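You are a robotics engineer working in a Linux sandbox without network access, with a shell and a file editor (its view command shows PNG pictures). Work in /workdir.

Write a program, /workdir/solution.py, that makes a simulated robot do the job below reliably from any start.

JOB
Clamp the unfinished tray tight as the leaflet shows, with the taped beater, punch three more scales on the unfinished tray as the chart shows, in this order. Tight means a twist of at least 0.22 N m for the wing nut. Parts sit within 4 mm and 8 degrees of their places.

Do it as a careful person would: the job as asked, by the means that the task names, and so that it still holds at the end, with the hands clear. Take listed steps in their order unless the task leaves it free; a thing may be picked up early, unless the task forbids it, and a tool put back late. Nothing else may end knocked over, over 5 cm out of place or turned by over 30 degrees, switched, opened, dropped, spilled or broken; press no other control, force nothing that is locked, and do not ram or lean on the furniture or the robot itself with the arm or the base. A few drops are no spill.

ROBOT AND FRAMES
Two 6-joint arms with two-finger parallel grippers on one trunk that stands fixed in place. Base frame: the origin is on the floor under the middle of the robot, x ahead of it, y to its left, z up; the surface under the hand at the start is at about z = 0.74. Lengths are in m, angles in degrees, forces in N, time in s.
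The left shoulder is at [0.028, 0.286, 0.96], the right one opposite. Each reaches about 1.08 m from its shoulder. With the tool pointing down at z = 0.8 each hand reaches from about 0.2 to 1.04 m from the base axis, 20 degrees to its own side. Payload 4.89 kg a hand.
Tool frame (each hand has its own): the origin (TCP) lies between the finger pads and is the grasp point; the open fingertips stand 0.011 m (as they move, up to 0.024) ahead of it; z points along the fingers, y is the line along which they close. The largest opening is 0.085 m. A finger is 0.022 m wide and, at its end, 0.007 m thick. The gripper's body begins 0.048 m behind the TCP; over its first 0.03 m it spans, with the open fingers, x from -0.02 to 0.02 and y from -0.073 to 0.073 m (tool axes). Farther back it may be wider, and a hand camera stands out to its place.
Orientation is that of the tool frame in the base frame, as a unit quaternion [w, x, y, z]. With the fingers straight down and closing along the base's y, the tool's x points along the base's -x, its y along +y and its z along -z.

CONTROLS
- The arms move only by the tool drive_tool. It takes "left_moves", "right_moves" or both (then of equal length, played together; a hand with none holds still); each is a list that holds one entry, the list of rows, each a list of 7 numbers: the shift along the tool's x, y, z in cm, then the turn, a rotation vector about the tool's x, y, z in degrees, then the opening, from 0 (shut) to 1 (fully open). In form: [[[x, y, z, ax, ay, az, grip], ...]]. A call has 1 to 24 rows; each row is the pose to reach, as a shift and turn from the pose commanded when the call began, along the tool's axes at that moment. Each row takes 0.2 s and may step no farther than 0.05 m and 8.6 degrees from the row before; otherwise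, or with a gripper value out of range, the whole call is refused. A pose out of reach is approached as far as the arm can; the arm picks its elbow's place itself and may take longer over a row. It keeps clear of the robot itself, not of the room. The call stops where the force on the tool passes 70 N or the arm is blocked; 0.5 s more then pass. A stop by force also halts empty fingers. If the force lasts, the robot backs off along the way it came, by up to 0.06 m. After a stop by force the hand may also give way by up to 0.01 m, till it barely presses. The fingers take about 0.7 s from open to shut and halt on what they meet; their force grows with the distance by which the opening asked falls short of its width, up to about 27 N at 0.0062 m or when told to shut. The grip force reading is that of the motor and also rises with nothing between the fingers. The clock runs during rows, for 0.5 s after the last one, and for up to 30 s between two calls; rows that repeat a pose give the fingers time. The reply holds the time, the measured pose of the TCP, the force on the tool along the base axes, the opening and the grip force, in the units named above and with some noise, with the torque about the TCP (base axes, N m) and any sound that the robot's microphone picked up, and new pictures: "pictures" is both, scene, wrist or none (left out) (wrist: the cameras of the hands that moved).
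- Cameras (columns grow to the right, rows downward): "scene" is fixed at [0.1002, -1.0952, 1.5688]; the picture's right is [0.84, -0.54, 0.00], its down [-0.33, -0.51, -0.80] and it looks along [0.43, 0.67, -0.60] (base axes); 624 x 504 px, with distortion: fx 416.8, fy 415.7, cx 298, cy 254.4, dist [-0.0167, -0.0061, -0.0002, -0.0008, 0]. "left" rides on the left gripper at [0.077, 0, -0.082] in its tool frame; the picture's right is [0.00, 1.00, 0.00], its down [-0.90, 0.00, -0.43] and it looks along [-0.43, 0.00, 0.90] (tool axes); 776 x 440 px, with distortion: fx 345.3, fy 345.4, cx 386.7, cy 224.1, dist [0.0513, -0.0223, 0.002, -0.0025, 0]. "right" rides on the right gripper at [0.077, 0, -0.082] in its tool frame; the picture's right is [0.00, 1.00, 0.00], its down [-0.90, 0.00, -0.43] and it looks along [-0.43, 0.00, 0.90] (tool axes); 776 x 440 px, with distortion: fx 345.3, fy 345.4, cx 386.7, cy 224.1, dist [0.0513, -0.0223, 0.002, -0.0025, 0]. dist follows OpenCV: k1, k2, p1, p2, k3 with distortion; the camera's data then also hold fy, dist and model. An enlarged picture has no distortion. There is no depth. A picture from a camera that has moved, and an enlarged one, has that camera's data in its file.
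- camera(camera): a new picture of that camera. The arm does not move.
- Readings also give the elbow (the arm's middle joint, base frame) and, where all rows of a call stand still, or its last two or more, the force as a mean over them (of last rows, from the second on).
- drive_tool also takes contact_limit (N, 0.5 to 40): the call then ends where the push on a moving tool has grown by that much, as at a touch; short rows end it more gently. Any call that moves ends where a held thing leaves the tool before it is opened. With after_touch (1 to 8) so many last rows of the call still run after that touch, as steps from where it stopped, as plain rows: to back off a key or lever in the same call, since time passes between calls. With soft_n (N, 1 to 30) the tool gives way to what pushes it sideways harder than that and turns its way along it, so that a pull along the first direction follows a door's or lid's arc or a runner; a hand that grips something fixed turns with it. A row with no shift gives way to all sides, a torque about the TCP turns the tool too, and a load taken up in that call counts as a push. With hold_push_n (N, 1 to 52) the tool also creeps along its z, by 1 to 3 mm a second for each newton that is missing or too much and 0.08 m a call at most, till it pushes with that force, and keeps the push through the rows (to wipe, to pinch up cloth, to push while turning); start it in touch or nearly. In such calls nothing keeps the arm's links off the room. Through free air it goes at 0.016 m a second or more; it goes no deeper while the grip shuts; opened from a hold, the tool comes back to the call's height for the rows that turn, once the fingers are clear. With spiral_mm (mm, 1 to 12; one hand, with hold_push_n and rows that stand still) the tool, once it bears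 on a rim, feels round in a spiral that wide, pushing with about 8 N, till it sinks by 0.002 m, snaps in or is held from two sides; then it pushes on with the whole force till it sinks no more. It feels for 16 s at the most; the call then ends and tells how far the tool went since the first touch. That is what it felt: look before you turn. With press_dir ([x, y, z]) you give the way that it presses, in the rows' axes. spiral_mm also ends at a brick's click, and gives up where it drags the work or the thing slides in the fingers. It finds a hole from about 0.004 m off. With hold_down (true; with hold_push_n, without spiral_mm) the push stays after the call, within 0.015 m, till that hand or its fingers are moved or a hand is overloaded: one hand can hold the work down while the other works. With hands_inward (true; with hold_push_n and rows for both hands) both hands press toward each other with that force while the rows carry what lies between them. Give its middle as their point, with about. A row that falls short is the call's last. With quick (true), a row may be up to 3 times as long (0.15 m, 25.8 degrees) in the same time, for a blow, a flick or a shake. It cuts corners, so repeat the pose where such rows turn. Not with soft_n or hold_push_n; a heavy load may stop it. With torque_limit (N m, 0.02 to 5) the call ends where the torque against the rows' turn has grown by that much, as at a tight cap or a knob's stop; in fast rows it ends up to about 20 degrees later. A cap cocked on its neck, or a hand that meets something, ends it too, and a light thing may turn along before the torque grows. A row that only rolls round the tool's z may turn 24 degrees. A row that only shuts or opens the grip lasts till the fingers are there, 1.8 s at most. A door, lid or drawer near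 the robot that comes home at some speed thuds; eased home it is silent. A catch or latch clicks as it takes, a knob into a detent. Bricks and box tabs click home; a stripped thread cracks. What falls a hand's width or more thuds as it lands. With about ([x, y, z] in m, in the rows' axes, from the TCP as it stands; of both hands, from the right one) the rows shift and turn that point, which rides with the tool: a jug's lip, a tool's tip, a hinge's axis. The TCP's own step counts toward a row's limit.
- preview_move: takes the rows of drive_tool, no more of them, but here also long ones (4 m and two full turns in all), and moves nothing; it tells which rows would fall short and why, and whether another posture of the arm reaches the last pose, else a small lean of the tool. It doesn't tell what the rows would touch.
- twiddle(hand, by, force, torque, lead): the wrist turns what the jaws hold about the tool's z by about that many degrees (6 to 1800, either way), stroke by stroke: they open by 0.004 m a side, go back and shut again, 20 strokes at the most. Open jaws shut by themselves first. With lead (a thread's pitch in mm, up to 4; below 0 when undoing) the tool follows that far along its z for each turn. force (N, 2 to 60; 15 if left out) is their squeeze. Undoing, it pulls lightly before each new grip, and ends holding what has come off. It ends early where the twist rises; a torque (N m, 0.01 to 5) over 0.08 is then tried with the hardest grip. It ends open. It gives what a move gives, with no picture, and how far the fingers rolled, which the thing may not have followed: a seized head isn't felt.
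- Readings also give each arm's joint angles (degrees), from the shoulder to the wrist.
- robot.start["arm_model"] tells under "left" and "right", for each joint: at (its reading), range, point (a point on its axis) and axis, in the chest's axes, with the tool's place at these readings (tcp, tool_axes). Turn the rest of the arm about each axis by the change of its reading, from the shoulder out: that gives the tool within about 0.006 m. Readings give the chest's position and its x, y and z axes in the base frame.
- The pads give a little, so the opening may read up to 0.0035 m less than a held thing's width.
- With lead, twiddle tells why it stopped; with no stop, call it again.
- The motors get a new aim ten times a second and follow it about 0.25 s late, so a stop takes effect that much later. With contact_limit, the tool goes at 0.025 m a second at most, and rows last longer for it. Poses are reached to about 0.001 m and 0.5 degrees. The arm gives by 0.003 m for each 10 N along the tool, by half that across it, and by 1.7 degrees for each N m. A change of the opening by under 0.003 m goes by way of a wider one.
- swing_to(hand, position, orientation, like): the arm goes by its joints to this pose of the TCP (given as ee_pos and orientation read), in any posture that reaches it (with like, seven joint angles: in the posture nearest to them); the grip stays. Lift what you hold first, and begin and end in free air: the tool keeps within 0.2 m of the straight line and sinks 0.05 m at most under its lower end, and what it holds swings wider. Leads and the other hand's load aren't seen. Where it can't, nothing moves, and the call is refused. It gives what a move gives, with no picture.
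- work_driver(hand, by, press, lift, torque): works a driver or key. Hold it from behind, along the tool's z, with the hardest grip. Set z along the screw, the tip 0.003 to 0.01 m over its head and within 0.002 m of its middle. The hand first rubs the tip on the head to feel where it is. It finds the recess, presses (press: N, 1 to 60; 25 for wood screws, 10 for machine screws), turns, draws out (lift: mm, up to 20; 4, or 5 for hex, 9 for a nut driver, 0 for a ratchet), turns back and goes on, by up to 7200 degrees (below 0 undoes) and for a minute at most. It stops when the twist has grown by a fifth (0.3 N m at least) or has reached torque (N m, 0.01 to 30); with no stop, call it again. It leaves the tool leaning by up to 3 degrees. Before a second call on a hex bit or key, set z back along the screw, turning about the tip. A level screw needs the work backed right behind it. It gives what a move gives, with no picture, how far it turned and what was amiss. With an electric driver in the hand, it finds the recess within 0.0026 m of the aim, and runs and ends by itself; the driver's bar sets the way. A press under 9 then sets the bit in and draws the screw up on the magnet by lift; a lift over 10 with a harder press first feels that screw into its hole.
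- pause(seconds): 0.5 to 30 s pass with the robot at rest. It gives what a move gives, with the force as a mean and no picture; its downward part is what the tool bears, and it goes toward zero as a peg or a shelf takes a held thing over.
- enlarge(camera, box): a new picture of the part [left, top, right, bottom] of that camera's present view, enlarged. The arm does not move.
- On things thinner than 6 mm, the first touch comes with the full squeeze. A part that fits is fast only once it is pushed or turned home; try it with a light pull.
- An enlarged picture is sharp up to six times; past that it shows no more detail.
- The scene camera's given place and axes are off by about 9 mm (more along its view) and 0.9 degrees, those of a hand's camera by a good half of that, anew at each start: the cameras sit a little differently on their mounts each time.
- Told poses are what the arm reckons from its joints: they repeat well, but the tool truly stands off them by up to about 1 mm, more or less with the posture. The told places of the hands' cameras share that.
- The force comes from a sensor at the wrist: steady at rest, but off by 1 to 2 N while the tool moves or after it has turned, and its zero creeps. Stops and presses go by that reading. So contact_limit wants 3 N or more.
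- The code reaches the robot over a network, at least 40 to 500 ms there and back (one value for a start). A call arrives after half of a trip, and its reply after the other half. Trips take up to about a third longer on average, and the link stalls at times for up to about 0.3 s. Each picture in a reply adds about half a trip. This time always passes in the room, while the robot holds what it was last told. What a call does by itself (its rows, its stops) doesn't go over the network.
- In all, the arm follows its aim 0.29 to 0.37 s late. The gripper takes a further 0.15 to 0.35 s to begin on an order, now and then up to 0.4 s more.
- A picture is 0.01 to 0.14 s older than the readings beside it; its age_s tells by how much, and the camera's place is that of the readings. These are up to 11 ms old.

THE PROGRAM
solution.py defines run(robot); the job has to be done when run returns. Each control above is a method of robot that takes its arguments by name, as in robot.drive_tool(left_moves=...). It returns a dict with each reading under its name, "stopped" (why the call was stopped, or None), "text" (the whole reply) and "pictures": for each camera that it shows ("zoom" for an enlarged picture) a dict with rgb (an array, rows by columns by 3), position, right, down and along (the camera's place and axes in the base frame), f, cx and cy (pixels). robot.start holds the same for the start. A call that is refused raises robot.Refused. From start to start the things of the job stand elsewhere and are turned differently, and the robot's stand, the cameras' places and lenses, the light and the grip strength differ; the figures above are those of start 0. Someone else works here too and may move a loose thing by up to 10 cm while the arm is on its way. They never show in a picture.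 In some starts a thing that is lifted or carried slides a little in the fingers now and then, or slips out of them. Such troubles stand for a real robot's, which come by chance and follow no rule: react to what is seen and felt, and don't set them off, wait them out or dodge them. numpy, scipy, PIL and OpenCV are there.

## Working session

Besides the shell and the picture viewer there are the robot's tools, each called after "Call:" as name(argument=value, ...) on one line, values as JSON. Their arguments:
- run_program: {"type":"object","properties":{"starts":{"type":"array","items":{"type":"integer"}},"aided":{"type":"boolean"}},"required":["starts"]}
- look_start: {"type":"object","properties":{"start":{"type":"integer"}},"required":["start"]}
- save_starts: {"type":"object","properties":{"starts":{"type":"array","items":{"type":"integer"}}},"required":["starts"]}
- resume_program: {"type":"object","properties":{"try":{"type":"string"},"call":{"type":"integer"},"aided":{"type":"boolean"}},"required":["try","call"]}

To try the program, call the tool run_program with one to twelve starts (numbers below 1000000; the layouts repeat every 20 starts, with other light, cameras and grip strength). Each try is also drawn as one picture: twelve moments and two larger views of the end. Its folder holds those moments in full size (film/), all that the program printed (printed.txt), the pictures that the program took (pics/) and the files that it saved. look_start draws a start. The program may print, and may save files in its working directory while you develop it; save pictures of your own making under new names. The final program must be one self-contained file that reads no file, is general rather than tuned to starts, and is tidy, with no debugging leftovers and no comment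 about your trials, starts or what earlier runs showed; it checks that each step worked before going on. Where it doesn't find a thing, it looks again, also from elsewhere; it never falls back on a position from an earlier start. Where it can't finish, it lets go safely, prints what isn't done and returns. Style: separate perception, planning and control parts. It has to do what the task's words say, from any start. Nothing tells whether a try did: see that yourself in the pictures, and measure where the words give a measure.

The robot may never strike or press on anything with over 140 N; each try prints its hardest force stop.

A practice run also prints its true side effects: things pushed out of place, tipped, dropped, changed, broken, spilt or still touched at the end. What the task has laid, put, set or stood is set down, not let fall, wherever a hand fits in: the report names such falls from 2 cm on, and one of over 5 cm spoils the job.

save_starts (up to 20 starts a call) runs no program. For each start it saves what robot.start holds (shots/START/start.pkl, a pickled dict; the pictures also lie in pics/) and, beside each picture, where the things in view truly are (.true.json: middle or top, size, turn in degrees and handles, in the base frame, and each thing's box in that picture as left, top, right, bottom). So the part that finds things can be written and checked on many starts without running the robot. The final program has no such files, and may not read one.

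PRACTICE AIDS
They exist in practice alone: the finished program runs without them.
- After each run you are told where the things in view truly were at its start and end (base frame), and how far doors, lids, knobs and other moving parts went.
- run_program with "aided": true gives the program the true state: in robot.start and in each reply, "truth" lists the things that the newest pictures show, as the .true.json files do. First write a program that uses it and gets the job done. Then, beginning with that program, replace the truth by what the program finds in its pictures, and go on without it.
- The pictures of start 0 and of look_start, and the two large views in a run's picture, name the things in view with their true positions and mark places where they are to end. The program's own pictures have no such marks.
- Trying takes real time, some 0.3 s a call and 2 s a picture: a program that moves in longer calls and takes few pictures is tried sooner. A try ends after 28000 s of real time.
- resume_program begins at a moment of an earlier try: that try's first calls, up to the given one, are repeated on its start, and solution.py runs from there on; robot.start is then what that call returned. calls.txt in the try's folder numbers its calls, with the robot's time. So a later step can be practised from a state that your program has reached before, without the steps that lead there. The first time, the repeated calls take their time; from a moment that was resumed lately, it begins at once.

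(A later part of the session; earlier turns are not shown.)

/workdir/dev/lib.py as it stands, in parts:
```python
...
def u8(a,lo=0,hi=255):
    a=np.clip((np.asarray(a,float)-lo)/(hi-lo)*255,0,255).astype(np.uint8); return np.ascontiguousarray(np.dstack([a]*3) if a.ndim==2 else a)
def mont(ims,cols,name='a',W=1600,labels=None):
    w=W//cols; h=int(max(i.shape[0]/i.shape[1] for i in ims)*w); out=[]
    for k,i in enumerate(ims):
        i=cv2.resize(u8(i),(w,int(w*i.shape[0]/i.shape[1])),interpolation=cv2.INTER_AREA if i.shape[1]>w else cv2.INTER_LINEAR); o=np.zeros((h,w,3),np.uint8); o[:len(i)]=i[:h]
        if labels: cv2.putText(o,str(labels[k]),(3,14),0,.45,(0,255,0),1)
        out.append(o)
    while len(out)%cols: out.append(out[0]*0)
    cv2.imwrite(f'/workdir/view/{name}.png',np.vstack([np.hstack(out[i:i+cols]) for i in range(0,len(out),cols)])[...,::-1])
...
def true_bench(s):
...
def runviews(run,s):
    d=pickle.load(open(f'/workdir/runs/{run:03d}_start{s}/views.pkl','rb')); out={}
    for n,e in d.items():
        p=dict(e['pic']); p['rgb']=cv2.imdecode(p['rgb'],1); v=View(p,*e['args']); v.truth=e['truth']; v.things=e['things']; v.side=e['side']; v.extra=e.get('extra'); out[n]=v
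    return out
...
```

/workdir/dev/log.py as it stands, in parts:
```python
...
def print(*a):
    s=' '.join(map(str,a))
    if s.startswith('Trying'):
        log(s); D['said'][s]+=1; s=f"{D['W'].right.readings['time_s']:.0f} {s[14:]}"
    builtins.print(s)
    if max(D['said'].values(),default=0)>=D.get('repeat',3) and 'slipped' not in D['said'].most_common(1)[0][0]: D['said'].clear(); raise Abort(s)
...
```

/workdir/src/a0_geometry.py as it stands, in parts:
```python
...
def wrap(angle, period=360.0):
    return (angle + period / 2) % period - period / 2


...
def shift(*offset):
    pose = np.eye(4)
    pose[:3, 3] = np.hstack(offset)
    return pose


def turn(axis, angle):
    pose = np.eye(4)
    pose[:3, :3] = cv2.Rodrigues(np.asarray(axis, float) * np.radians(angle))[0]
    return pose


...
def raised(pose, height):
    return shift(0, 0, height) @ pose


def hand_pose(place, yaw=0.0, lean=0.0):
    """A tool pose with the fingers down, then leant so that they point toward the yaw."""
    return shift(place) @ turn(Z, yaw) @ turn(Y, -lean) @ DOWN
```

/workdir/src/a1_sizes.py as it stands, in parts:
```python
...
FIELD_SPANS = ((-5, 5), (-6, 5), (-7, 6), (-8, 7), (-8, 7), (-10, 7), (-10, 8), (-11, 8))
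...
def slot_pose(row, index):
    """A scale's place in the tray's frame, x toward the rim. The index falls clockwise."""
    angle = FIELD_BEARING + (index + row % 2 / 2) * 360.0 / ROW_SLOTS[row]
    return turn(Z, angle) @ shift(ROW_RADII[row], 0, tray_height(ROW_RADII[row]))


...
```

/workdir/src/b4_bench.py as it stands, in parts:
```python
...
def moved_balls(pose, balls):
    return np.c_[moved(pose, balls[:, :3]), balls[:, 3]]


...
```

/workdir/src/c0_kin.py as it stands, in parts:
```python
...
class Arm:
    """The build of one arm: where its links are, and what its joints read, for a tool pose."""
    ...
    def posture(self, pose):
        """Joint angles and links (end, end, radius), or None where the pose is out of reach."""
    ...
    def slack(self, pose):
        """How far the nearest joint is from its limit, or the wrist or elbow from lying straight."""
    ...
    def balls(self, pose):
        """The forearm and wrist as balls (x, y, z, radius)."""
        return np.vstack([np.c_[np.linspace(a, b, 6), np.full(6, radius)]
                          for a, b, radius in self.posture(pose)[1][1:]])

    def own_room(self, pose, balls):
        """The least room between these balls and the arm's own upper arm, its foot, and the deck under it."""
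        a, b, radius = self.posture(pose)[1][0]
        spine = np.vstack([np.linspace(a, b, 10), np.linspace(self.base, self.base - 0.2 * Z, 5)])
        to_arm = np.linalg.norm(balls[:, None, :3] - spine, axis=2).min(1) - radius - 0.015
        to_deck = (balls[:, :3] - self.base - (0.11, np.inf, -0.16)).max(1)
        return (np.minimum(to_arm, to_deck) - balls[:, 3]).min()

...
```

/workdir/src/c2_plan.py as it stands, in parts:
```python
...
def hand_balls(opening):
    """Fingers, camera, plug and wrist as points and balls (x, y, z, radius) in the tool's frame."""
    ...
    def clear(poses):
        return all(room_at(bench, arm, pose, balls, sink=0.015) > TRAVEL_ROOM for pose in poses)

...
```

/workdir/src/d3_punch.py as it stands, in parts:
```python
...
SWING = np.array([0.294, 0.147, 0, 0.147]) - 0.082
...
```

```bash
cd /workdir/dev; cat > t10.py <<'EOF'
from lib import *
S=[true_bench(s) for s in range(20)]
print(sorted({(round(b.board[0,3],2),round(b.board[1,3],2)) for b,_ in S}).__repr__().replace('np.float64',''))
st=S[0][1]; R,L=Arm('right',st),Arm('left',st)
print([Arm('right',s).base.round(3) for _,s in S[:4]])
def gap(a,b): return (np.linalg.norm(a[:,None,:3]-b[None,:,:3],axis=2)-a[:,None,3]-b[None,:,3]).min()
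for lh,by,lean in((45,135,0),(45,135,-15),(0,90,0),(0,270,0),(0,255,0),(45,295,0)):
    o=[]
    for bx,byy in((.455,-.23),(.455,-.08),(.555,-.23),(.555,-.08)):
      res=[]
      for row in(0,2):
        slot=shift(bx,byy,.784)@turn(Z,-90)@slot_pose(row,FIELD_SPANS[row][0]-1)
        lp=slot@hand_pose(.06*Z,lh,55)@shift(0,0,-.012); la=L.balls(lp); lb=moved_balls(lp,hand_balls(.012))
        G=hand_pose((-.02,0,.025),0,lean); over=lambda s: slot@turn(Z,by)@shift(-s,-.006*np.sign(np.sin(np.radians(by-lh))),.096)
        sw=[raised(over(.08)@G,h)@turn(Y,-150*h) for h in SWING]; P=sw+[over(-.12)@G]
        sl=min(R.slack(p) for p in P)
        if any(R.posture(p) is None for p in P): res.append((-1,0,0,0,0,0)); continue
        J=np.array([R.posture(p)[0] for p in sw[:3]])
        res.append((sl,L.slack(lp),-abs(wrap(np.diff(J,axis=0))).max()*5,1000*min(gap(np.vstack([la,lb]),R.balls(p)) for p in P),1000*min(gap(np.vstack([la,lb]),moved_balls(p,hand_balls(.047))) for p in P),1000*min(R.own_room(p,moved_balls(p,np.vstack([hand_balls(.047),[[0,0,-.242,.048]]]))) for p in P)))
      o.append(str(np.min(res,0).round().astype(int)))
    print(lh,by,lean,*o)
EOF
python t10.py; cat > t7.py <<'EOF'
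from lib import *
V=runviews(42,25); ims=[]
for n in(109,111,115,124,125,130):
    if n not in V: n=min(V,key=lambda k:abs(k-n))
    v=V[n]; ims.append(u8(v.rgb*(.6+.4*v.clear[...,None])))
mont(ims,3)
EOF
python t7.py
```

```text
[((0.4), (-0.08)), ((0.46), (-0.23)), ((0.46), (-0.18)), ((0.46), (-0.13)), ((0.46), (-0.08)), ((0.5), (-0.18)), ((0.5), (-0.13)), ((0.5), (-0.08)), ((0.55), (-0.18)), ((0.55), (-0.13)), ((0.55), (-0.08))]
[array([ 0.06, -0.42,  0.96]), array([ 0.06, -0.42,  0.96]), array([ 0.06, -0.42,  0.96]), array([ 0.06, -0.42,  0.96])]
45 135 0 [-1  0  0  0  0  0] [  20   30 -128   27    7  108] [  22   35 -140   27    7  151] [  30   27 -114   27    7  151]
45 135 -15 [  18   39 -161    3    2  100] [  29   30 -128    3    2  104] [  31   35 -135    3    2  179] [  40   27 -115    3    2  179]
0 90 0 [  12   17 -112   27    7   98] [  24   18 -112   27    7   98] [  25   17 -105   27    7  182] [  36   19 -111   27    7  182]
0 270 0 [   6   17 -271   27    7  111] [  20   18 -229   27    7  111] [   8   17 -252   27    7  186] [  20   19 -220   27    7  186]
0 255 0 [  14   17 -258   36    9  120] [  24   18 -205   36    9  120] [  17   17 -234   36    9  197] [  31   19 -197   36    9  197]
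45 295 0 [  -7   39 -285   39    5  105] [   6   30 -259   39    5  105] [  -6   35 -269   39    5  186] [   4   27 -252   39    5  186]
```

View /workdir/view/a.png

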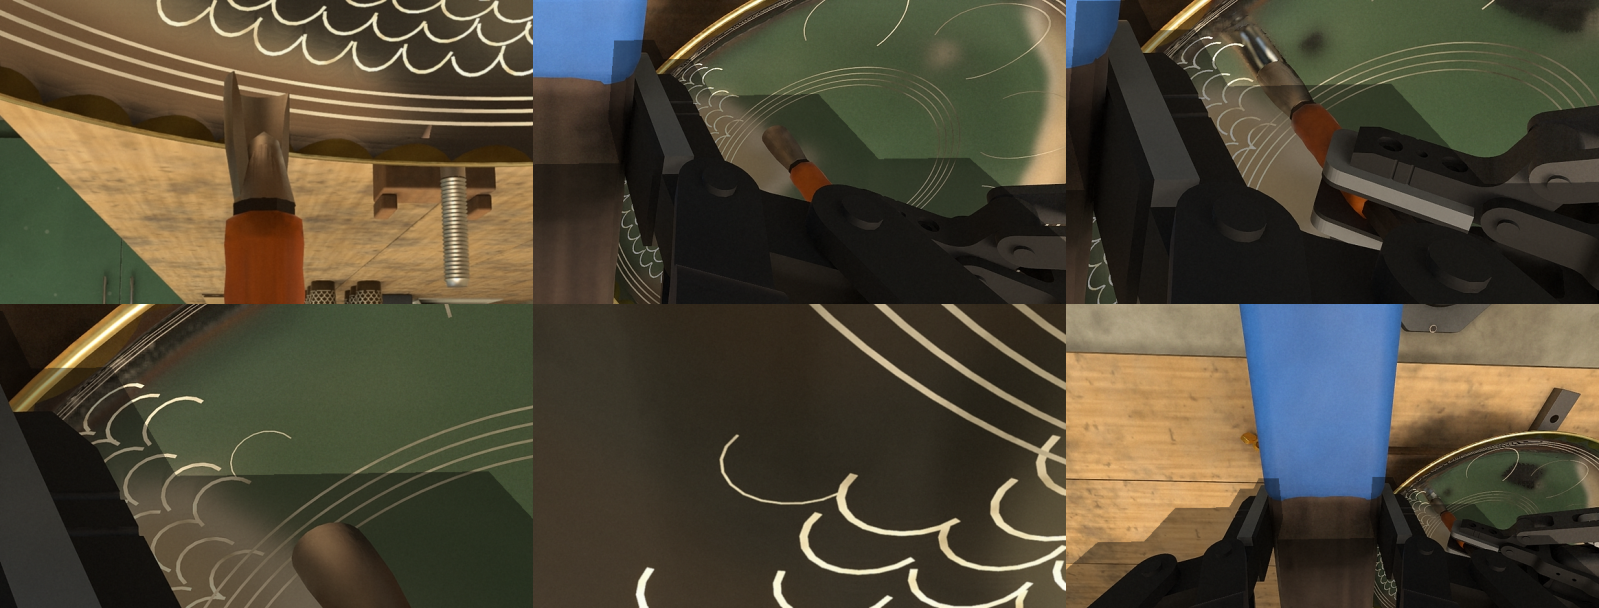

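```bash
cd /workdir; ls; wc -l src/*.py dev/*.py; cat build.sh; cat src/a0_geometry.py src/a1_sizes.py
```

```text
build.sh
dev
pics
runs
shots
solution.py
src
start0
view
   107 src/a0_geometry.py
    69 src/a1_sizes.py
   199 src/b0_view.py
   128 src/b1_fit.py
    62 src/b2_shapes.py
   132 src/b3_find.py
   133 src/b4_bench.py
   101 src/b5_read.py
    26 src/b6_cuts.py
    88 src/c0_kin.py
   240 src/c2_plan.py
   104 src/d0_hand.py
   245 src/d1_skills.py
   143 src/d2_clamp.py
    92 src/d3_punch.py
    21 src/d9_job.py
    41 dev/base0.py
    71 dev/cal0.py
    51 dev/cal1.py
    56 dev/cal2.py
    69 dev/collect1.py
    71 dev/ctl0.py
     5 dev/e.py
     9 dev/ed.py
    27 dev/geo1.py
    30 dev/geo2.py
    31 dev/geo3.py
    56 dev/lib.py
    87 dev/log.py
    11 dev/m.py
    11 dev/mont.py
    53 dev/par0.py
    14 dev/pk.py
    10 dev/pm.py
    22 dev/pun0.py
    16 dev/t1.py
    21 dev/t10.py
    41 dev/t2.py
    26 dev/t3.py
     7 dev/t4.py
    22 dev/t5.py
    19 dev/t6.py
     6 dev/t7.py
    30 dev/t8.py
    10 dev/t9.py
     6 dev/t_cal.py
    10 dev/th.py
    14 dev/truths.py
    23 dev/wd.py
    22 dev/x1.py
    15 dev/x2.py
  2903 total
#!/bin/bash
# build.sh [final | extra.py ...]
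cd /workdir
if [ "$1" = final ]; then cat src/*.py > solution.py; else cat src/*.py dev/log.py "$@" > solution.py; fi
python -c "import ast;ast.parse(open('/workdir/solution.py').read())"; python -m pyflakes solution.py 2>/dev/null | grep -v redefinition; wc -l solution.py
"""Clamp the tray as the leaflet shows, then punch three scales as the chart shows.

The file has four parts: geometry and the sizes of the things, perception (pictures to poses),
planning (grasps and routes that keep clear of the room), and control (hands, skills, the job).
Lengths are in m and angles in degrees; a pose is a 4 x 4 matrix in the base frame.
"""
import contextlib
import copy
import itertools
from collections import namedtuple

import cv2
import numpy as np
from scipy.ndimage import map_coordinates, minimum_filter1d
from scipy.optimize import least_squares
from scipy.spatial.transform import Rotation

# ======================================================================================
# Geometry
# ======================================================================================

X, Y, Z = np.eye(3)
DOWN = np.diag([-1.0, 1.0, -1.0, 1.0])


def unit(v):
    return v / np.maximum(np.linalg.norm(v, axis=-1, keepdims=True), 1e-12)


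def wrap(angle, period=360.0):
    return (angle + period / 2) % period - period / 2


def heading(angle):
    """The level unit vector(s) at this angle from the x axis."""
    a = np.radians(angle)
    return np.stack([np.cos(a), np.sin(a), np.zeros_like(a)], -1)


def bearing(v):
    return float(np.degrees(np.arctan2(v[1], v[0])))


def shift(*offset):
    pose = np.eye(4)
    pose[:3, 3] = np.hstack(offset)
    return pose


def turn(axis, angle):
    pose = np.eye(4)
    pose[:3, :3] = cv2.Rodrigues(np.asarray(axis, float) * np.radians(angle))[0]
    return pose


def screw(motion):
    """The pose that six numbers stand for: a shift, and a rotation vector in radians."""
    return shift(motion[:3]) @ turn(motion[3:], np.degrees(1.0))


def inverse(pose):
    return np.linalg.inv(pose)


def moved(pose, points):
    return np.asarray(points, float) @ pose[:3, :3].T + pose[:3, 3]


def place_of(pose):
    return pose[:3, 3].copy()


def yaw_of(pose):
    return bearing(pose[:3, 0])


def tilt_of(pose):
    return float(np.degrees(np.arccos(np.clip(pose[2, 2], -1, 1))))


def turn_of(pose):
    return Rotation.from_matrix(pose[:3, :3]).as_rotvec(degrees=True)


def apart(a, b):
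    """Distance and angle between two poses."""
    return np.linalg.norm(a[:3, 3] - b[:3, 3]), np.linalg.norm(turn_of(inverse(a) @ b))


def is_near(a, b, distance, angle):
    gap, twist = apart(a, b)
    return gap <= distance and twist <= angle


def level_gap(a, b):
    return float(np.hypot(a[0] - b[0], a[1] - b[1]))


def raised(pose, height):
    return shift(0, 0, height) @ pose


def hand_pose(place, yaw=0.0, lean=0.0):
    """A tool pose with the fingers down, then leant so that they point toward the yaw."""
    return shift(place) @ turn(Z, yaw) @ turn(Y, -lean) @ DOWN


def box(x, y, z):
    """The corners of a box that spans the given ranges."""
    return np.array(list(itertools.product(x, y, z)), float)


def ring(radius, z, count=24):
    return radius * heading(np.arange(count) * 360.0 / count) + z * Z


# ---- The hand -------------------------------------------------------------------------

FULL_OPENING = 0.085
CAMERA = shift(0.077, 0, -0.082) @ turn(Z, 90) @ turn(X, -25.52)


def tip_reach(opening):
    """How far the fingertips stand ahead of the TCP."""
    return np.sqrt(0.057 ** 2 - (opening / 2 - 0.006) ** 2) - 0.0327


def finger_boxes(opening):
    """Pads, backings and knuckles as (x, y, z) ranges in the tool's frame."""
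    half, tip = opening / 2, tip_reach(opening)
    one = [((-0.011, 0.011), (half, half + 0.008), (tip - 0.038, tip)),
           ((-0.008, 0.008), (half + 0.008, half + 0.016), (tip - 0.030, tip - 0.004)),
           ((-0.015, 0.015), (half + 0.006, half + 0.031), (tip - 0.050, tip - 0.028)),
           ((-0.020, 0.020), (0.0, max(half + 0.031, 0.062)), (-0.090, tip - 0.050))]
    return one + [(x, (-y[1], -y[0]), z) for x, y, z in one]


# ---- The things: each has its own frame, with the origin in the middle of its foot -----

TABLE = 0.740
BOARD_HALF, BOARD_TOP = (0.109, 0.217), 0.030
STUD_Y, STUD_TOP, HEEL_Y, HEEL_TOP = 0.179, 0.1207, 0.205, 0.087
BLOCK_HALF, BLOCK_TOP, HOLE_FLOOR = 0.032, 0.045, 0.008
PAD_OUTER, PAD_INNER, PAD_TOP = 0.0915, 0.041, 0.014
TRAY_RADIUS, TRAY_TOP = 0.161, 0.042
STRAP_HALF, STRAP_TOP = (0.033, 0.012), 0.012
NUT_SPAN, NUT_TOP = 0.046, 0.0265
BEATER_HALF, BEATER_TOP = (0.179, 0.0235), 0.030
PUNCH_LENGTH, SLEEVE_RADIUS = 0.096, 0.0066

SCALE_RADIUS, FIELD_BEARING = 0.0064, 25.4
ROW_RADII = 0.0754 + 0.0078 * np.arange(8)
ROW_SLOTS = (36, 40, 43, 47, 51, 55, 59, 62)
FIELD_SPANS = ((-5, 5), (-6, 5), (-7, 6), (-8, 7), (-8, 7), (-10, 7), (-10, 8), (-11, 8))


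def tray_height(radius):
    """The height of the tray's inner face over its foot."""
    return np.interp(radius, [0.105, 0.110, 0.115, 0.120, 0.125, 0.130, 0.1426, 0.148, 0.159],
                     [0.011, 0.0119, 0.0129, 0.0142, 0.0159, 0.0182, 0.0267, 0.0327, 0.042])


def on_tray(points):
    return np.c_[points[:, :2], tray_height(np.hypot(points[:, 0], points[:, 1]))]


def slot_pose(row, index):
    """A scale's place in the tray's frame, x toward the rim. The index falls clockwise."""
    angle = FIELD_BEARING + (index + row % 2 / 2) * 360.0 / ROW_SLOTS[row]
    return turn(Z, angle) @ shift(ROW_RADII[row], 0, tray_height(ROW_RADII[row]))


def scale_arc(slot, count=9, half_angle=75):
    return on_tray(moved(slot, SCALE_RADIUS * heading(np.linspace(-half_angle, half_angle, count))))
```

```bash
cd /workdir; cat src/b0_view.py src/b1_fit.py src/b2_shapes.py
```

```text
# ======================================================================================
# Perception
# ======================================================================================


def blur(image, sigma):
    return cv2.GaussianBlur(image, (0, 0), sigma)


def sample(image, pixels):
    """The image's values at a 2-D array of pixel places; zero outside the picture."""
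    pixels = np.clip(pixels, -100, 5000).astype(np.float32)
    return cv2.remap(image, pixels[..., 0], pixels[..., 1], cv2.INTER_LINEAR)


def fill_hull(image, pixels, value):
    corners = np.round(np.clip(pixels, -4000, 4000) * 16).astype(np.int32)
    cv2.fillConvexPoly(image, cv2.convexHull(corners), value, shift=4)


def ramp(value, start, end):
    return np.clip((value - start) / (end - start), 0, 1)


COLOURS = {
    "brass": lambda red, yellow: ramp(yellow, 0.10, 0.45) * ramp(red, 0.48, 0.36),
    "red": lambda red, yellow: ramp(red, 0.12, 0.28) * ramp(yellow, 0.65, 0.40),
    "orange": lambda red, yellow: ramp(red, 0.24, 0.42) * ramp(yellow, 0.20, 0.50),
    "steel": lambda red, yellow: ramp(red + yellow, -0.13, -0.35) * ramp(red + yellow, -1.1, -0.8),
    "dull": lambda red, yellow: ramp(red + yellow, -0.06, -0.20),
    "blue": lambda red, yellow: ramp(red + yellow, -0.68, -1.00),
    "wood": lambda red, yellow: ramp(np.hypot(red, 0.6 * yellow), 0.14, 0.09),
}


class View:
    """A hand camera's picture, and the place from which it was taken."""

    def __init__(self, picture, tool_place, opening, mount=None, wood=None):
        self.rgb = np.asarray(picture["rgb"], np.float32)
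        self.focal = np.array([picture["f"], picture.get("fy", picture["f"])])
        self.middle = np.array([picture["cx"], picture["cy"]])
        self.distortion = np.array(picture.get("dist", np.zeros(5)), float)
        axes = Rotation.from_matrix(np.c_[picture["right"], picture["down"], picture["along"]])
        self.tool = shift(tool_place)
        self.tool[:3, :3] = axes.as_matrix() @ CAMERA[:3, :3].T
        self.opening, self.wood = opening, wood
        self.maps = {}
        self.set_mount(mount)

    def set_mount(self, mount):
        """Take in how the camera sits (None while that is unknown) and mask the fingers."""
        self.pose = self.tool @ CAMERA @ (np.eye(4) if mount is None else mount)
        self.clear = np.ones(self.rgb.shape[:2], np.float32)
        self.hide(self.tool, finger_boxes(self.opening), 0.006 if mount is None else 0.0007)

    def hide(self, pose, boxes, margin):
        """Mask what these boxes cover."""
        for spans in boxes:
            fill_hull(self.clear, self.project(moved(pose, box(*(spans + np.array([-margin, margin]))))), 0)

    def depth(self, points):
        return (np.asarray(points) - self.pose[:3, 3]) @ self.pose[:3, 2]

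    def project(self, points):
        local = (np.asarray(points, float) - self.pose[:3, 3]) @ self.pose[:3, :3]
        depth = np.maximum(local[..., 2], 0.004)
        x, y = local[..., 0] / depth, local[..., 1] / depth
        k1, k2, p1, p2 = self.distortion[:4]
        r2 = np.minimum(x * x + y * y, 2.0)
        gain = 1 + k1 * r2 + k2 * r2 * r2 + 2 * p1 * np.clip(y, -2, 2) + 2 * p2 * np.clip(x, -2, 2)
        return np.stack([x * gain + p2 * r2, y * gain + p1 * r2], -1) * self.focal + self.middle

    def rays(self, pixels):
        """The directions of these pixels, in the camera's axes."""
        flat = ((np.asarray(pixels, float) - self.middle) / self.focal).reshape(-1, 1, 2)
        flat = cv2.undistortPoints(flat, np.eye(3), self.distortion).reshape(-1, 2)
        return np.c_[flat, np.ones(len(flat))]

    def on_level(self, pixels, z):
        return meet_level(self.pose, self.rays(pixels), z)

    def shows(self, points):
        """The share of these points that is in the picture and not behind a finger."""
        return float(sample(self.clear, self.project(np.atleast_2d(points))[None]).mean())

    def pixel_size(self, point):
        return max(float(self.depth(point)), 0.02) / self.focal[0]

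    def tint(self):
        """Red over green and green over blue, as logarithms: colour without brightness."""
        level = np.log(blur(self.rgb, 0.9) + 4)
        return level[..., :2] - level[..., 1:]

    def colour(self, name):
        """How much each pixel is of the named colour, from 0 to 1, judged against the table's wood."""
        if name not in self.maps:
            red, yellow = (self.tint() - self.wood).astype(np.float32).transpose(2, 0, 1)
            self.maps[name] = COLOURS[name](red, yellow)
        return self.maps[name]


def meet_level(camera, rays, z):
    rays = rays @ camera[:3, :3].T
    return camera[:3, 3] + rays * ((z - camera[2, 3]) / np.minimum(rays[:, 2], -1e-3))[:, None]


class Grid:
    """A map of a level patch: rows go along y, columns along x."""

    def __init__(self, low, high, cell):
        self.low, self.cell = np.array(low[:2], float), cell
        self.xy = np.stack(np.meshgrid(np.arange(low[0], high[0], cell), np.arange(low[1], high[1], cell)), -1)

    def points(self, z):
        return np.dstack([self.xy, np.broadcast_to(z, self.xy.shape[:2])])

    def places(self, cells, z):
        cells = np.atleast_2d(cells)
        return np.c_[self.low + cells * self.cell, np.full(len(cells), z)]

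    def cells(self, points):
        return (np.asarray(points)[..., :2] - self.low) / self.cell


BENCH = (0.16, -1.04), (1.12, 0.40)


# ---- How the cameras sit on their mounts ----------------------------------------------


def table_grain(view, grid):
    """The picture laid onto the table top, its grain brought out, and where it can be trusted."""
    pixels = view.project(grid.points(TABLE))
    grey = np.log(sample(view.rgb.mean(2), pixels) + 10)
    grain = blur(grey, 1.0) - blur(grey, 6.0)
    grain /= np.sqrt(blur(grain * grain, 10.0)) + 0.005
    trusted = cv2.erode((sample(view.clear, pixels) > 0.99).astype(np.uint8), np.ones((31, 31)))
    return np.clip(128 + 35 * grain, 0, 255).astype(np.uint8), trusted


def match_grain(first, second):
    """Pairs of cells at which two pictures of the table show the same spot."""
    spots = cv2.goodFeaturesToTrack(first[0], 200, 0.001, 18, mask=first[1] & second[1], blockSize=11)
    if spots is None:
        return np.zeros((0, 2, 2))
    found = cv2.calcOpticalFlowPyrLK(first[0], second[0], spots, None, winSize=(25, 25), maxLevel=3)[0]
    pairs = np.concatenate([spots, found], 1)
    pairs = pairs[np.linalg.norm(pairs[:, 0] - pairs[:, 1], axis=1) < 45]
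    patches = [[cv2.getRectSubPix(image[0], (25, 25), (float(x), float(y)))
                for image, (x, y) in zip((first, second), pair)] for pair in pairs]
    likeness = np.array([cv2.matchTemplate(*two, cv2.TM_CCOEFF_NORMED)[0, 0] for two in patches])
    return pairs[likeness > 0.8]


def wood_tint(views):
    """The table's colour to one camera: the commonest of the warm colours that it sees."""
    tints = np.vstack([view.tint()[view.clear > 0][::7] for view in views])
    warmth = tints.sum(1)
    tints = tints[warmth > np.percentile(warmth, 93) - 0.2]
    counts, reds, yellows = np.histogram2d(*tints.T, bins=np.arange(-0.2, 1.2, 0.01))
    i, j = np.unravel_index(blur(counts, 2.0).argmax(), counts.shape)
    return np.array([reds[i], yellows[j]]) + 0.005


def calibrate(views_by_side):
    """Each camera's offset on its mount: the one with which all views agree on the table's grain."""
    sides = list(views_by_side)
    views = [(sides.index(side), view) for side in sides for view in views_by_side[side]]
    grid = Grid(*BENCH, 0.0013)
    offsets = np.zeros(6 * len(sides))

    def gaps(offsets):
        mounts = [screw(six) for six in offsets.reshape(-1, 6)]
        cameras = [view.tool @ CAMERA @ mounts[k] for k, view in views]
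        return np.vstack([meet_level(cameras[i], a, TABLE) - meet_level(cameras[j], b, TABLE)
                          for i, j, a, b in matches])[:, :2]

    def softened(offsets, scale):
        gap = gaps(offsets) / scale
        return (gap / np.sqrt(1 + (gap ** 2).sum(1, keepdims=True))).ravel()

    for scales in ((0.010, 0.003, 0.001), (0.002, 0.0005)):
        grains = [table_grain(view, grid) for _, view in views]
        matches = []
        for i, j in itertools.combinations(range(len(views)), 2):
            pairs = match_grain(grains[i], grains[j])
            if len(pairs) > 3:
                both = zip((views[i][1], views[j][1]), pairs.transpose(1, 0, 2))
                matches.append((i, j, *(v.rays(v.project(grid.places(cells, TABLE))) for v, cells in both)))
        for scale in scales:
            offsets = least_squares(softened, offsets, args=(scale,), x_scale=0.001, max_nfev=30).x
        mounts = [screw(six) for six in offsets.reshape(-1, 6)]
        for k, view in views:
            view.set_mount(mounts[k])
    agreeing = int((np.linalg.norm(gaps(offsets), axis=1) < 0.001).sum())
    return dict(zip(sides, mounts)), agreeing


# ---- Fitting a shape's outline to pictures --------------------------------------------

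LEVEL = np.array([0.02, 0.02, 0, 0, 0, 0.5])
FREE = np.array([0.02, 0.02, 0.02, 0.3, 0.3, 0.5])


class Shape:
    """What a thing looks like: convex solids of a colour each, and curves ("edge" or bright "line").

    Of a shiny bar only the upper face shows its own colour; its sides mirror what it lies on.
    """

    def __init__(self, solids=(), curves=(), spacing=0.002, shiny_bar=False):
        self.solids, self.spacing, self.shiny_bar = solids, spacing, shiny_bar
        self.curves = {}
        for cue in {cue for _, cue in curves}:
            lines = [line for line, its_cue in curves if its_cue == cue]
            self.curves[cue] = (np.vstack(lines), unit(np.vstack([np.gradient(p, axis=0) for p in lines])))

    def outline(self, pose, view, with_curves=True):
        """The outline as seen: a list of (cue, points in the thing's frame, normals in the picture)."""
        parts, hulls = [], []
        for corners, cue in self.solids:
            if self.shiny_bar:
                corners = corners[corners @ unit(pose[2, :3] ** 9) > (corners @ unit(pose[2, :3] ** 9)).mean()]
            pixels = view.project(moved(pose, corners))
            order = cv2.convexHull(pixels.astype(np.float32), returnPoints=False)[:, 0]
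            loop = np.r_[order, order[0]]
            sides = np.diff(pixels[loop], axis=0)
            normals = unit(sides[:, ::-1] * [1, -1])
            lengths = np.r_[0, np.cumsum(np.linalg.norm(np.diff(corners[loop], axis=0), axis=1))]
            marks = np.arange(self.spacing / 2, lengths[-1], self.spacing)
            points = np.stack([np.interp(marks, lengths, axis) for axis in corners[loop].T], 1)
            parts.append((cue, points, normals[np.searchsorted(lengths, marks) - 1]))
            hulls.append((normals, (normals * pixels[order]).sum(1)))
        for cue, (points, tangents) in self.curves.items() if with_curves else ():
            along = view.project(moved(pose, points + 1e-4 * tangents)) - view.project(moved(pose, points))
            parts.append((cue, points, unit(along[:, ::-1] * [1, -1])))
        seen = []
        for k, (cue, points, normals) in enumerate(parts):
            placed = moved(pose, points)
            pixels = view.project(placed)
            keep = (sample(view.clear, pixels[None])[0] > 0.99) & (view.depth(placed) > 0.02)
            for j, (planes, offsets) in enumerate(hulls):
                if j != k and k < len(hulls) and (j < k or parts[j][0] == cue):
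                    keep &= (pixels @ planes.T - offsets).max(1) > 1.5
            if keep.any():
                seen.append((cue, points[keep], normals[keep]))
        return seen


def across(view, image, pixels, normals, offsets):
    """An image's values along the outline's normals, averaged over a short stretch of the outline."""
    places = pixels[:, None] + offsets[..., None] * normals[:, None]
    along = normals[:, None, ::-1] * [1.2, -1.2]
    values = sum(sample(image, places + k * along) for k in (-1, 0, 1)) / 3
    return values, sample(view.clear, places) > 0.99


def cue_strength(view, cue, pixels, normals, offsets, width):
    """How strongly the cue shows at each offset along each normal; width is its blur, in offsets."""
    def smooth(rows, sigma):
        return cv2.GaussianBlur(rows, (int(3 * sigma) * 2 + 3, 1), sigma, borderType=cv2.BORDER_REPLICATE)

    values, clear = across(view, view.colour(cue) if cue in COLOURS else view.rgb, pixels, normals, offsets)
    if cue == "line":
        level = np.log(values.mean(2) + 25)
        strength = 12 * (smooth(level, width) - smooth(level, 2.2 * width))
    elif cue == "edge":
        level = np.log(smooth(values, width) + 30)
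        slope = np.gradient(level - 0.6 * level.mean(2, keepdims=True), axis=1)
        strength = 12 * width * np.linalg.norm(slope, axis=2)
    else:
        strength = -3 * width * np.gradient(smooth(values, width), axis=1)
    strength = np.maximum(strength, 0) * (smooth(clear.astype(np.float32), 2 * width) > 0.98)
    return strength / (strength.max(1, keepdims=True) + 0.25)


def fit_once(shape, pose, views, reach, freedom, pivot, fine):
    """Move the pose so that its outline falls on what the pictures show within reach of it."""
    steps = np.linspace(-1.25, 1.25, 51)
    nudges = [pivot @ screw(1e-4 * row) @ inverse(pivot) @ pose for row in np.diag(freedom)]
    slopes, strengths = [], []
    for view in views:
        for cue, points, normals in shape.outline(pose, view, fine):
            placed = moved(pose, points)
            pixels = view.project(placed)
            span = np.maximum(reach * view.focal[0] / view.depth(placed), 3.0)[:, None]
            width = max(1.0, 16 / span.mean())
            cue = "edge" if fine and cue in COLOURS else cue
            strengths.append(cue_strength(view, cue, pixels, normals, span * steps, width) ** 3)
            drift = [((view.project(moved(nudge, points)) - pixels) * normals).sum(1) for nudge in nudges]
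            slopes.append(np.stack(drift, 1) / span * 1e4)
    if not slopes:
        return pose
    slopes, strengths, change = np.vstack(slopes), np.vstack(strengths), np.zeros(6)
    for window in np.geomspace(0.7, 0.15, 9):
        weights = strengths * np.exp(-0.5 * ((steps - (slopes @ change)[:, None]) / window) ** 2)
        aims = weights @ steps / (weights.sum(1) + 1e-9)
        weighted = slopes.T * weights.max(1)
        change = np.linalg.solve(weighted @ slopes + 4 * window ** 2 * np.eye(6), weighted @ aims)
    return pivot @ screw(change * freedom) @ inverse(pivot) @ pose


def fit(shape, pose, views, reaches, freedom=LEVEL, pivot=None):
    """Fit in passes of falling reach: by colour first, by sharp edges and curves at the end.

    freedom gives how far the pose may be off along and about the pivot's axes.
    """
    for reach in reaches:
        about = shift(place_of(pose)) if pivot is None else pivot
        pose = fit_once(shape, pose, views, reach, freedom, about, fine=reach < 0.0026)
    return pose


def likeness(shape, pose, views):
    """How much of the shape's outline shows as a border of its colour, from 0 to 1."""
    borders = [np.zeros(12)]
    for view in views:
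        step = max(0.0015 / view.pixel_size(place_of(pose)), 1.6)
        for cue, points, normals in shape.outline(pose, view, with_curves=False):
            if cue in COLOURS:
                pixels = view.project(moved(pose, points))
                values, clear = across(view, view.colour(cue), pixels, normals, np.array([[-step, step]]))
                borders.append((values[:, 0] - values[:, 1])[clear.all(1)])
    return float(np.concatenate(borders).mean())


# ---- What the things look like --------------------------------------------------------


def lathe(*profile, count=24):
    return np.vstack([ring(radius, z, count) for radius, z in profile])


def nut_wing(side):
    edge = [(7, 15), (10, 5.3), (18.8, 8.5), (20.5, 10.8), (23, 22), (22, 25), (19.9, 26.5), (13.9, 26.5),
            (11.6, 25)]
    return np.array([(side * x, y, z) for x, z in edge for y in (-2.8, 2.8)]) / 1000


def beater_length(*sections):
    """A length of the beater, from its cross-sections (x, half width, half height)."""
    corners = [(1, 0.62), (0.78, 1)]
    return np.array([(x, sy * a * half_y, BEATER_TOP / 2 + sz * b * half_z) for x, half_y, half_z in sections
                     for a, b in corners for sy in (-1, 1) for sz in (-1, 1)])


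STOPS = [moved(turn(Z, angle), box((0.094, 0.110), (-0.008, 0.008), (BOARD_TOP, BOARD_TOP + 0.016)))
         for angle in (45, 135, 225, 315)]
BOLTS = [place + lathe((0.0075, 0), (0.007, 0.001))
         for place in box((-0.0853, 0.0853), (-0.1908, 0.1908), (BOARD_TOP,))]
RINGS = [on_tray(ring(radius, 0, 60)) for radius in (0.066, 0.070, 0.074, 0.078, 0.1426, 0.1452, 0.1478)]
FIELD = [scale_arc(slot_pose(row, index), 7)
         for row, (first, last) in enumerate(FIELD_SPANS) for index in range(first, last + 1)]

SHAPES = {
    "board": Shape([(stop, "brass") for stop in STOPS] + [(bolt, "steel") for bolt in BOLTS]),
    "stud": Shape([(lathe((0.004, -0.034), (0.004, -0.0008), (0.0032, 0)), "steel")], spacing=0.0007),
    "hole": Shape(curves=[(ring(0.0077, BLOCK_TOP, 48), "edge")]),
    "pad": Shape([(lathe((PAD_OUTER, 0), (PAD_OUTER, 0.0125), (0.090, PAD_TOP), count=72), "red")],
                 [(ring(PAD_INNER, PAD_TOP, 48), "edge")], spacing=0.005),
    "tray": Shape([(lathe((TRAY_RADIUS, 0.0405), (0.1595, TRAY_TOP), count=120), "brass")], spacing=0.006),
    "rings": Shape(curves=[(line, "line") for line in RINGS]),
    "chasing": Shape(curves=[(line, "line") for line in RINGS + FIELD]),
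    "strap": Shape([(box(*[(-half, half) for half in STRAP_HALF], (0, STRAP_TOP)), "steel")],
                   [(ring(0.005, STRAP_TOP, 32), "edge")], shiny_bar=True),
    "nut": Shape([(lathe((0.0105, 0), (0.0105, 0.0015), (0.0077, 0.0152)), "brass"),
                  (nut_wing(1), "brass"), (nut_wing(-1), "brass")], spacing=0.0012),
    "beater": Shape([(beater_length((-0.132, 0.0238, 0.0153), (-0.040, 0.0238, 0.0153)), "blue"),
                     (beater_length((-0.179, 0.008, 0.007), (-0.173, 0.017, 0.012), (-0.158, 0.0225, 0.0145),
                                    (0.145, 0.0235, 0.015), (0.171, 0.017, 0.012), (0.179, 0.008, 0.007)),
                      "dull")], spacing=0.004),
    "punch": Shape([(lathe((SLEEVE_RADIUS, 0.025), (SLEEVE_RADIUS, 0.064)), "orange"),
                    (lathe((0.0052, 0.064), (0.0052, 0.091), (0.006, PUNCH_LENGTH)), "edge")], spacing=0.001),
    "standing punch": Shape([(lathe((SLEEVE_RADIUS, 0.037), (SLEEVE_RADIUS, 0.060)), "orange")],
                            spacing=0.001),
}

UPRIGHT = np.eye(4)
RESTS = {
    "strap": [UPRIGHT, shift(0, STRAP_TOP / 2, STRAP_HALF[1]) @ turn(X, 90)],
    "nut": [UPRIGHT, shift(0, 0.012, 0.0105) @ turn(X, 108)],
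    "beater": [UPRIGHT, shift(0, BEATER_TOP / 2, BEATER_HALF[1]) @ turn(X, 90)],
    "punch": [shift(0, 0, SLEEVE_RADIUS) @ turn(Y, 90)],
    "standing punch": [shift(0, 0, HOLE_FLOOR)],
}
ROUND = ("pad", "tray", "standing punch")
```

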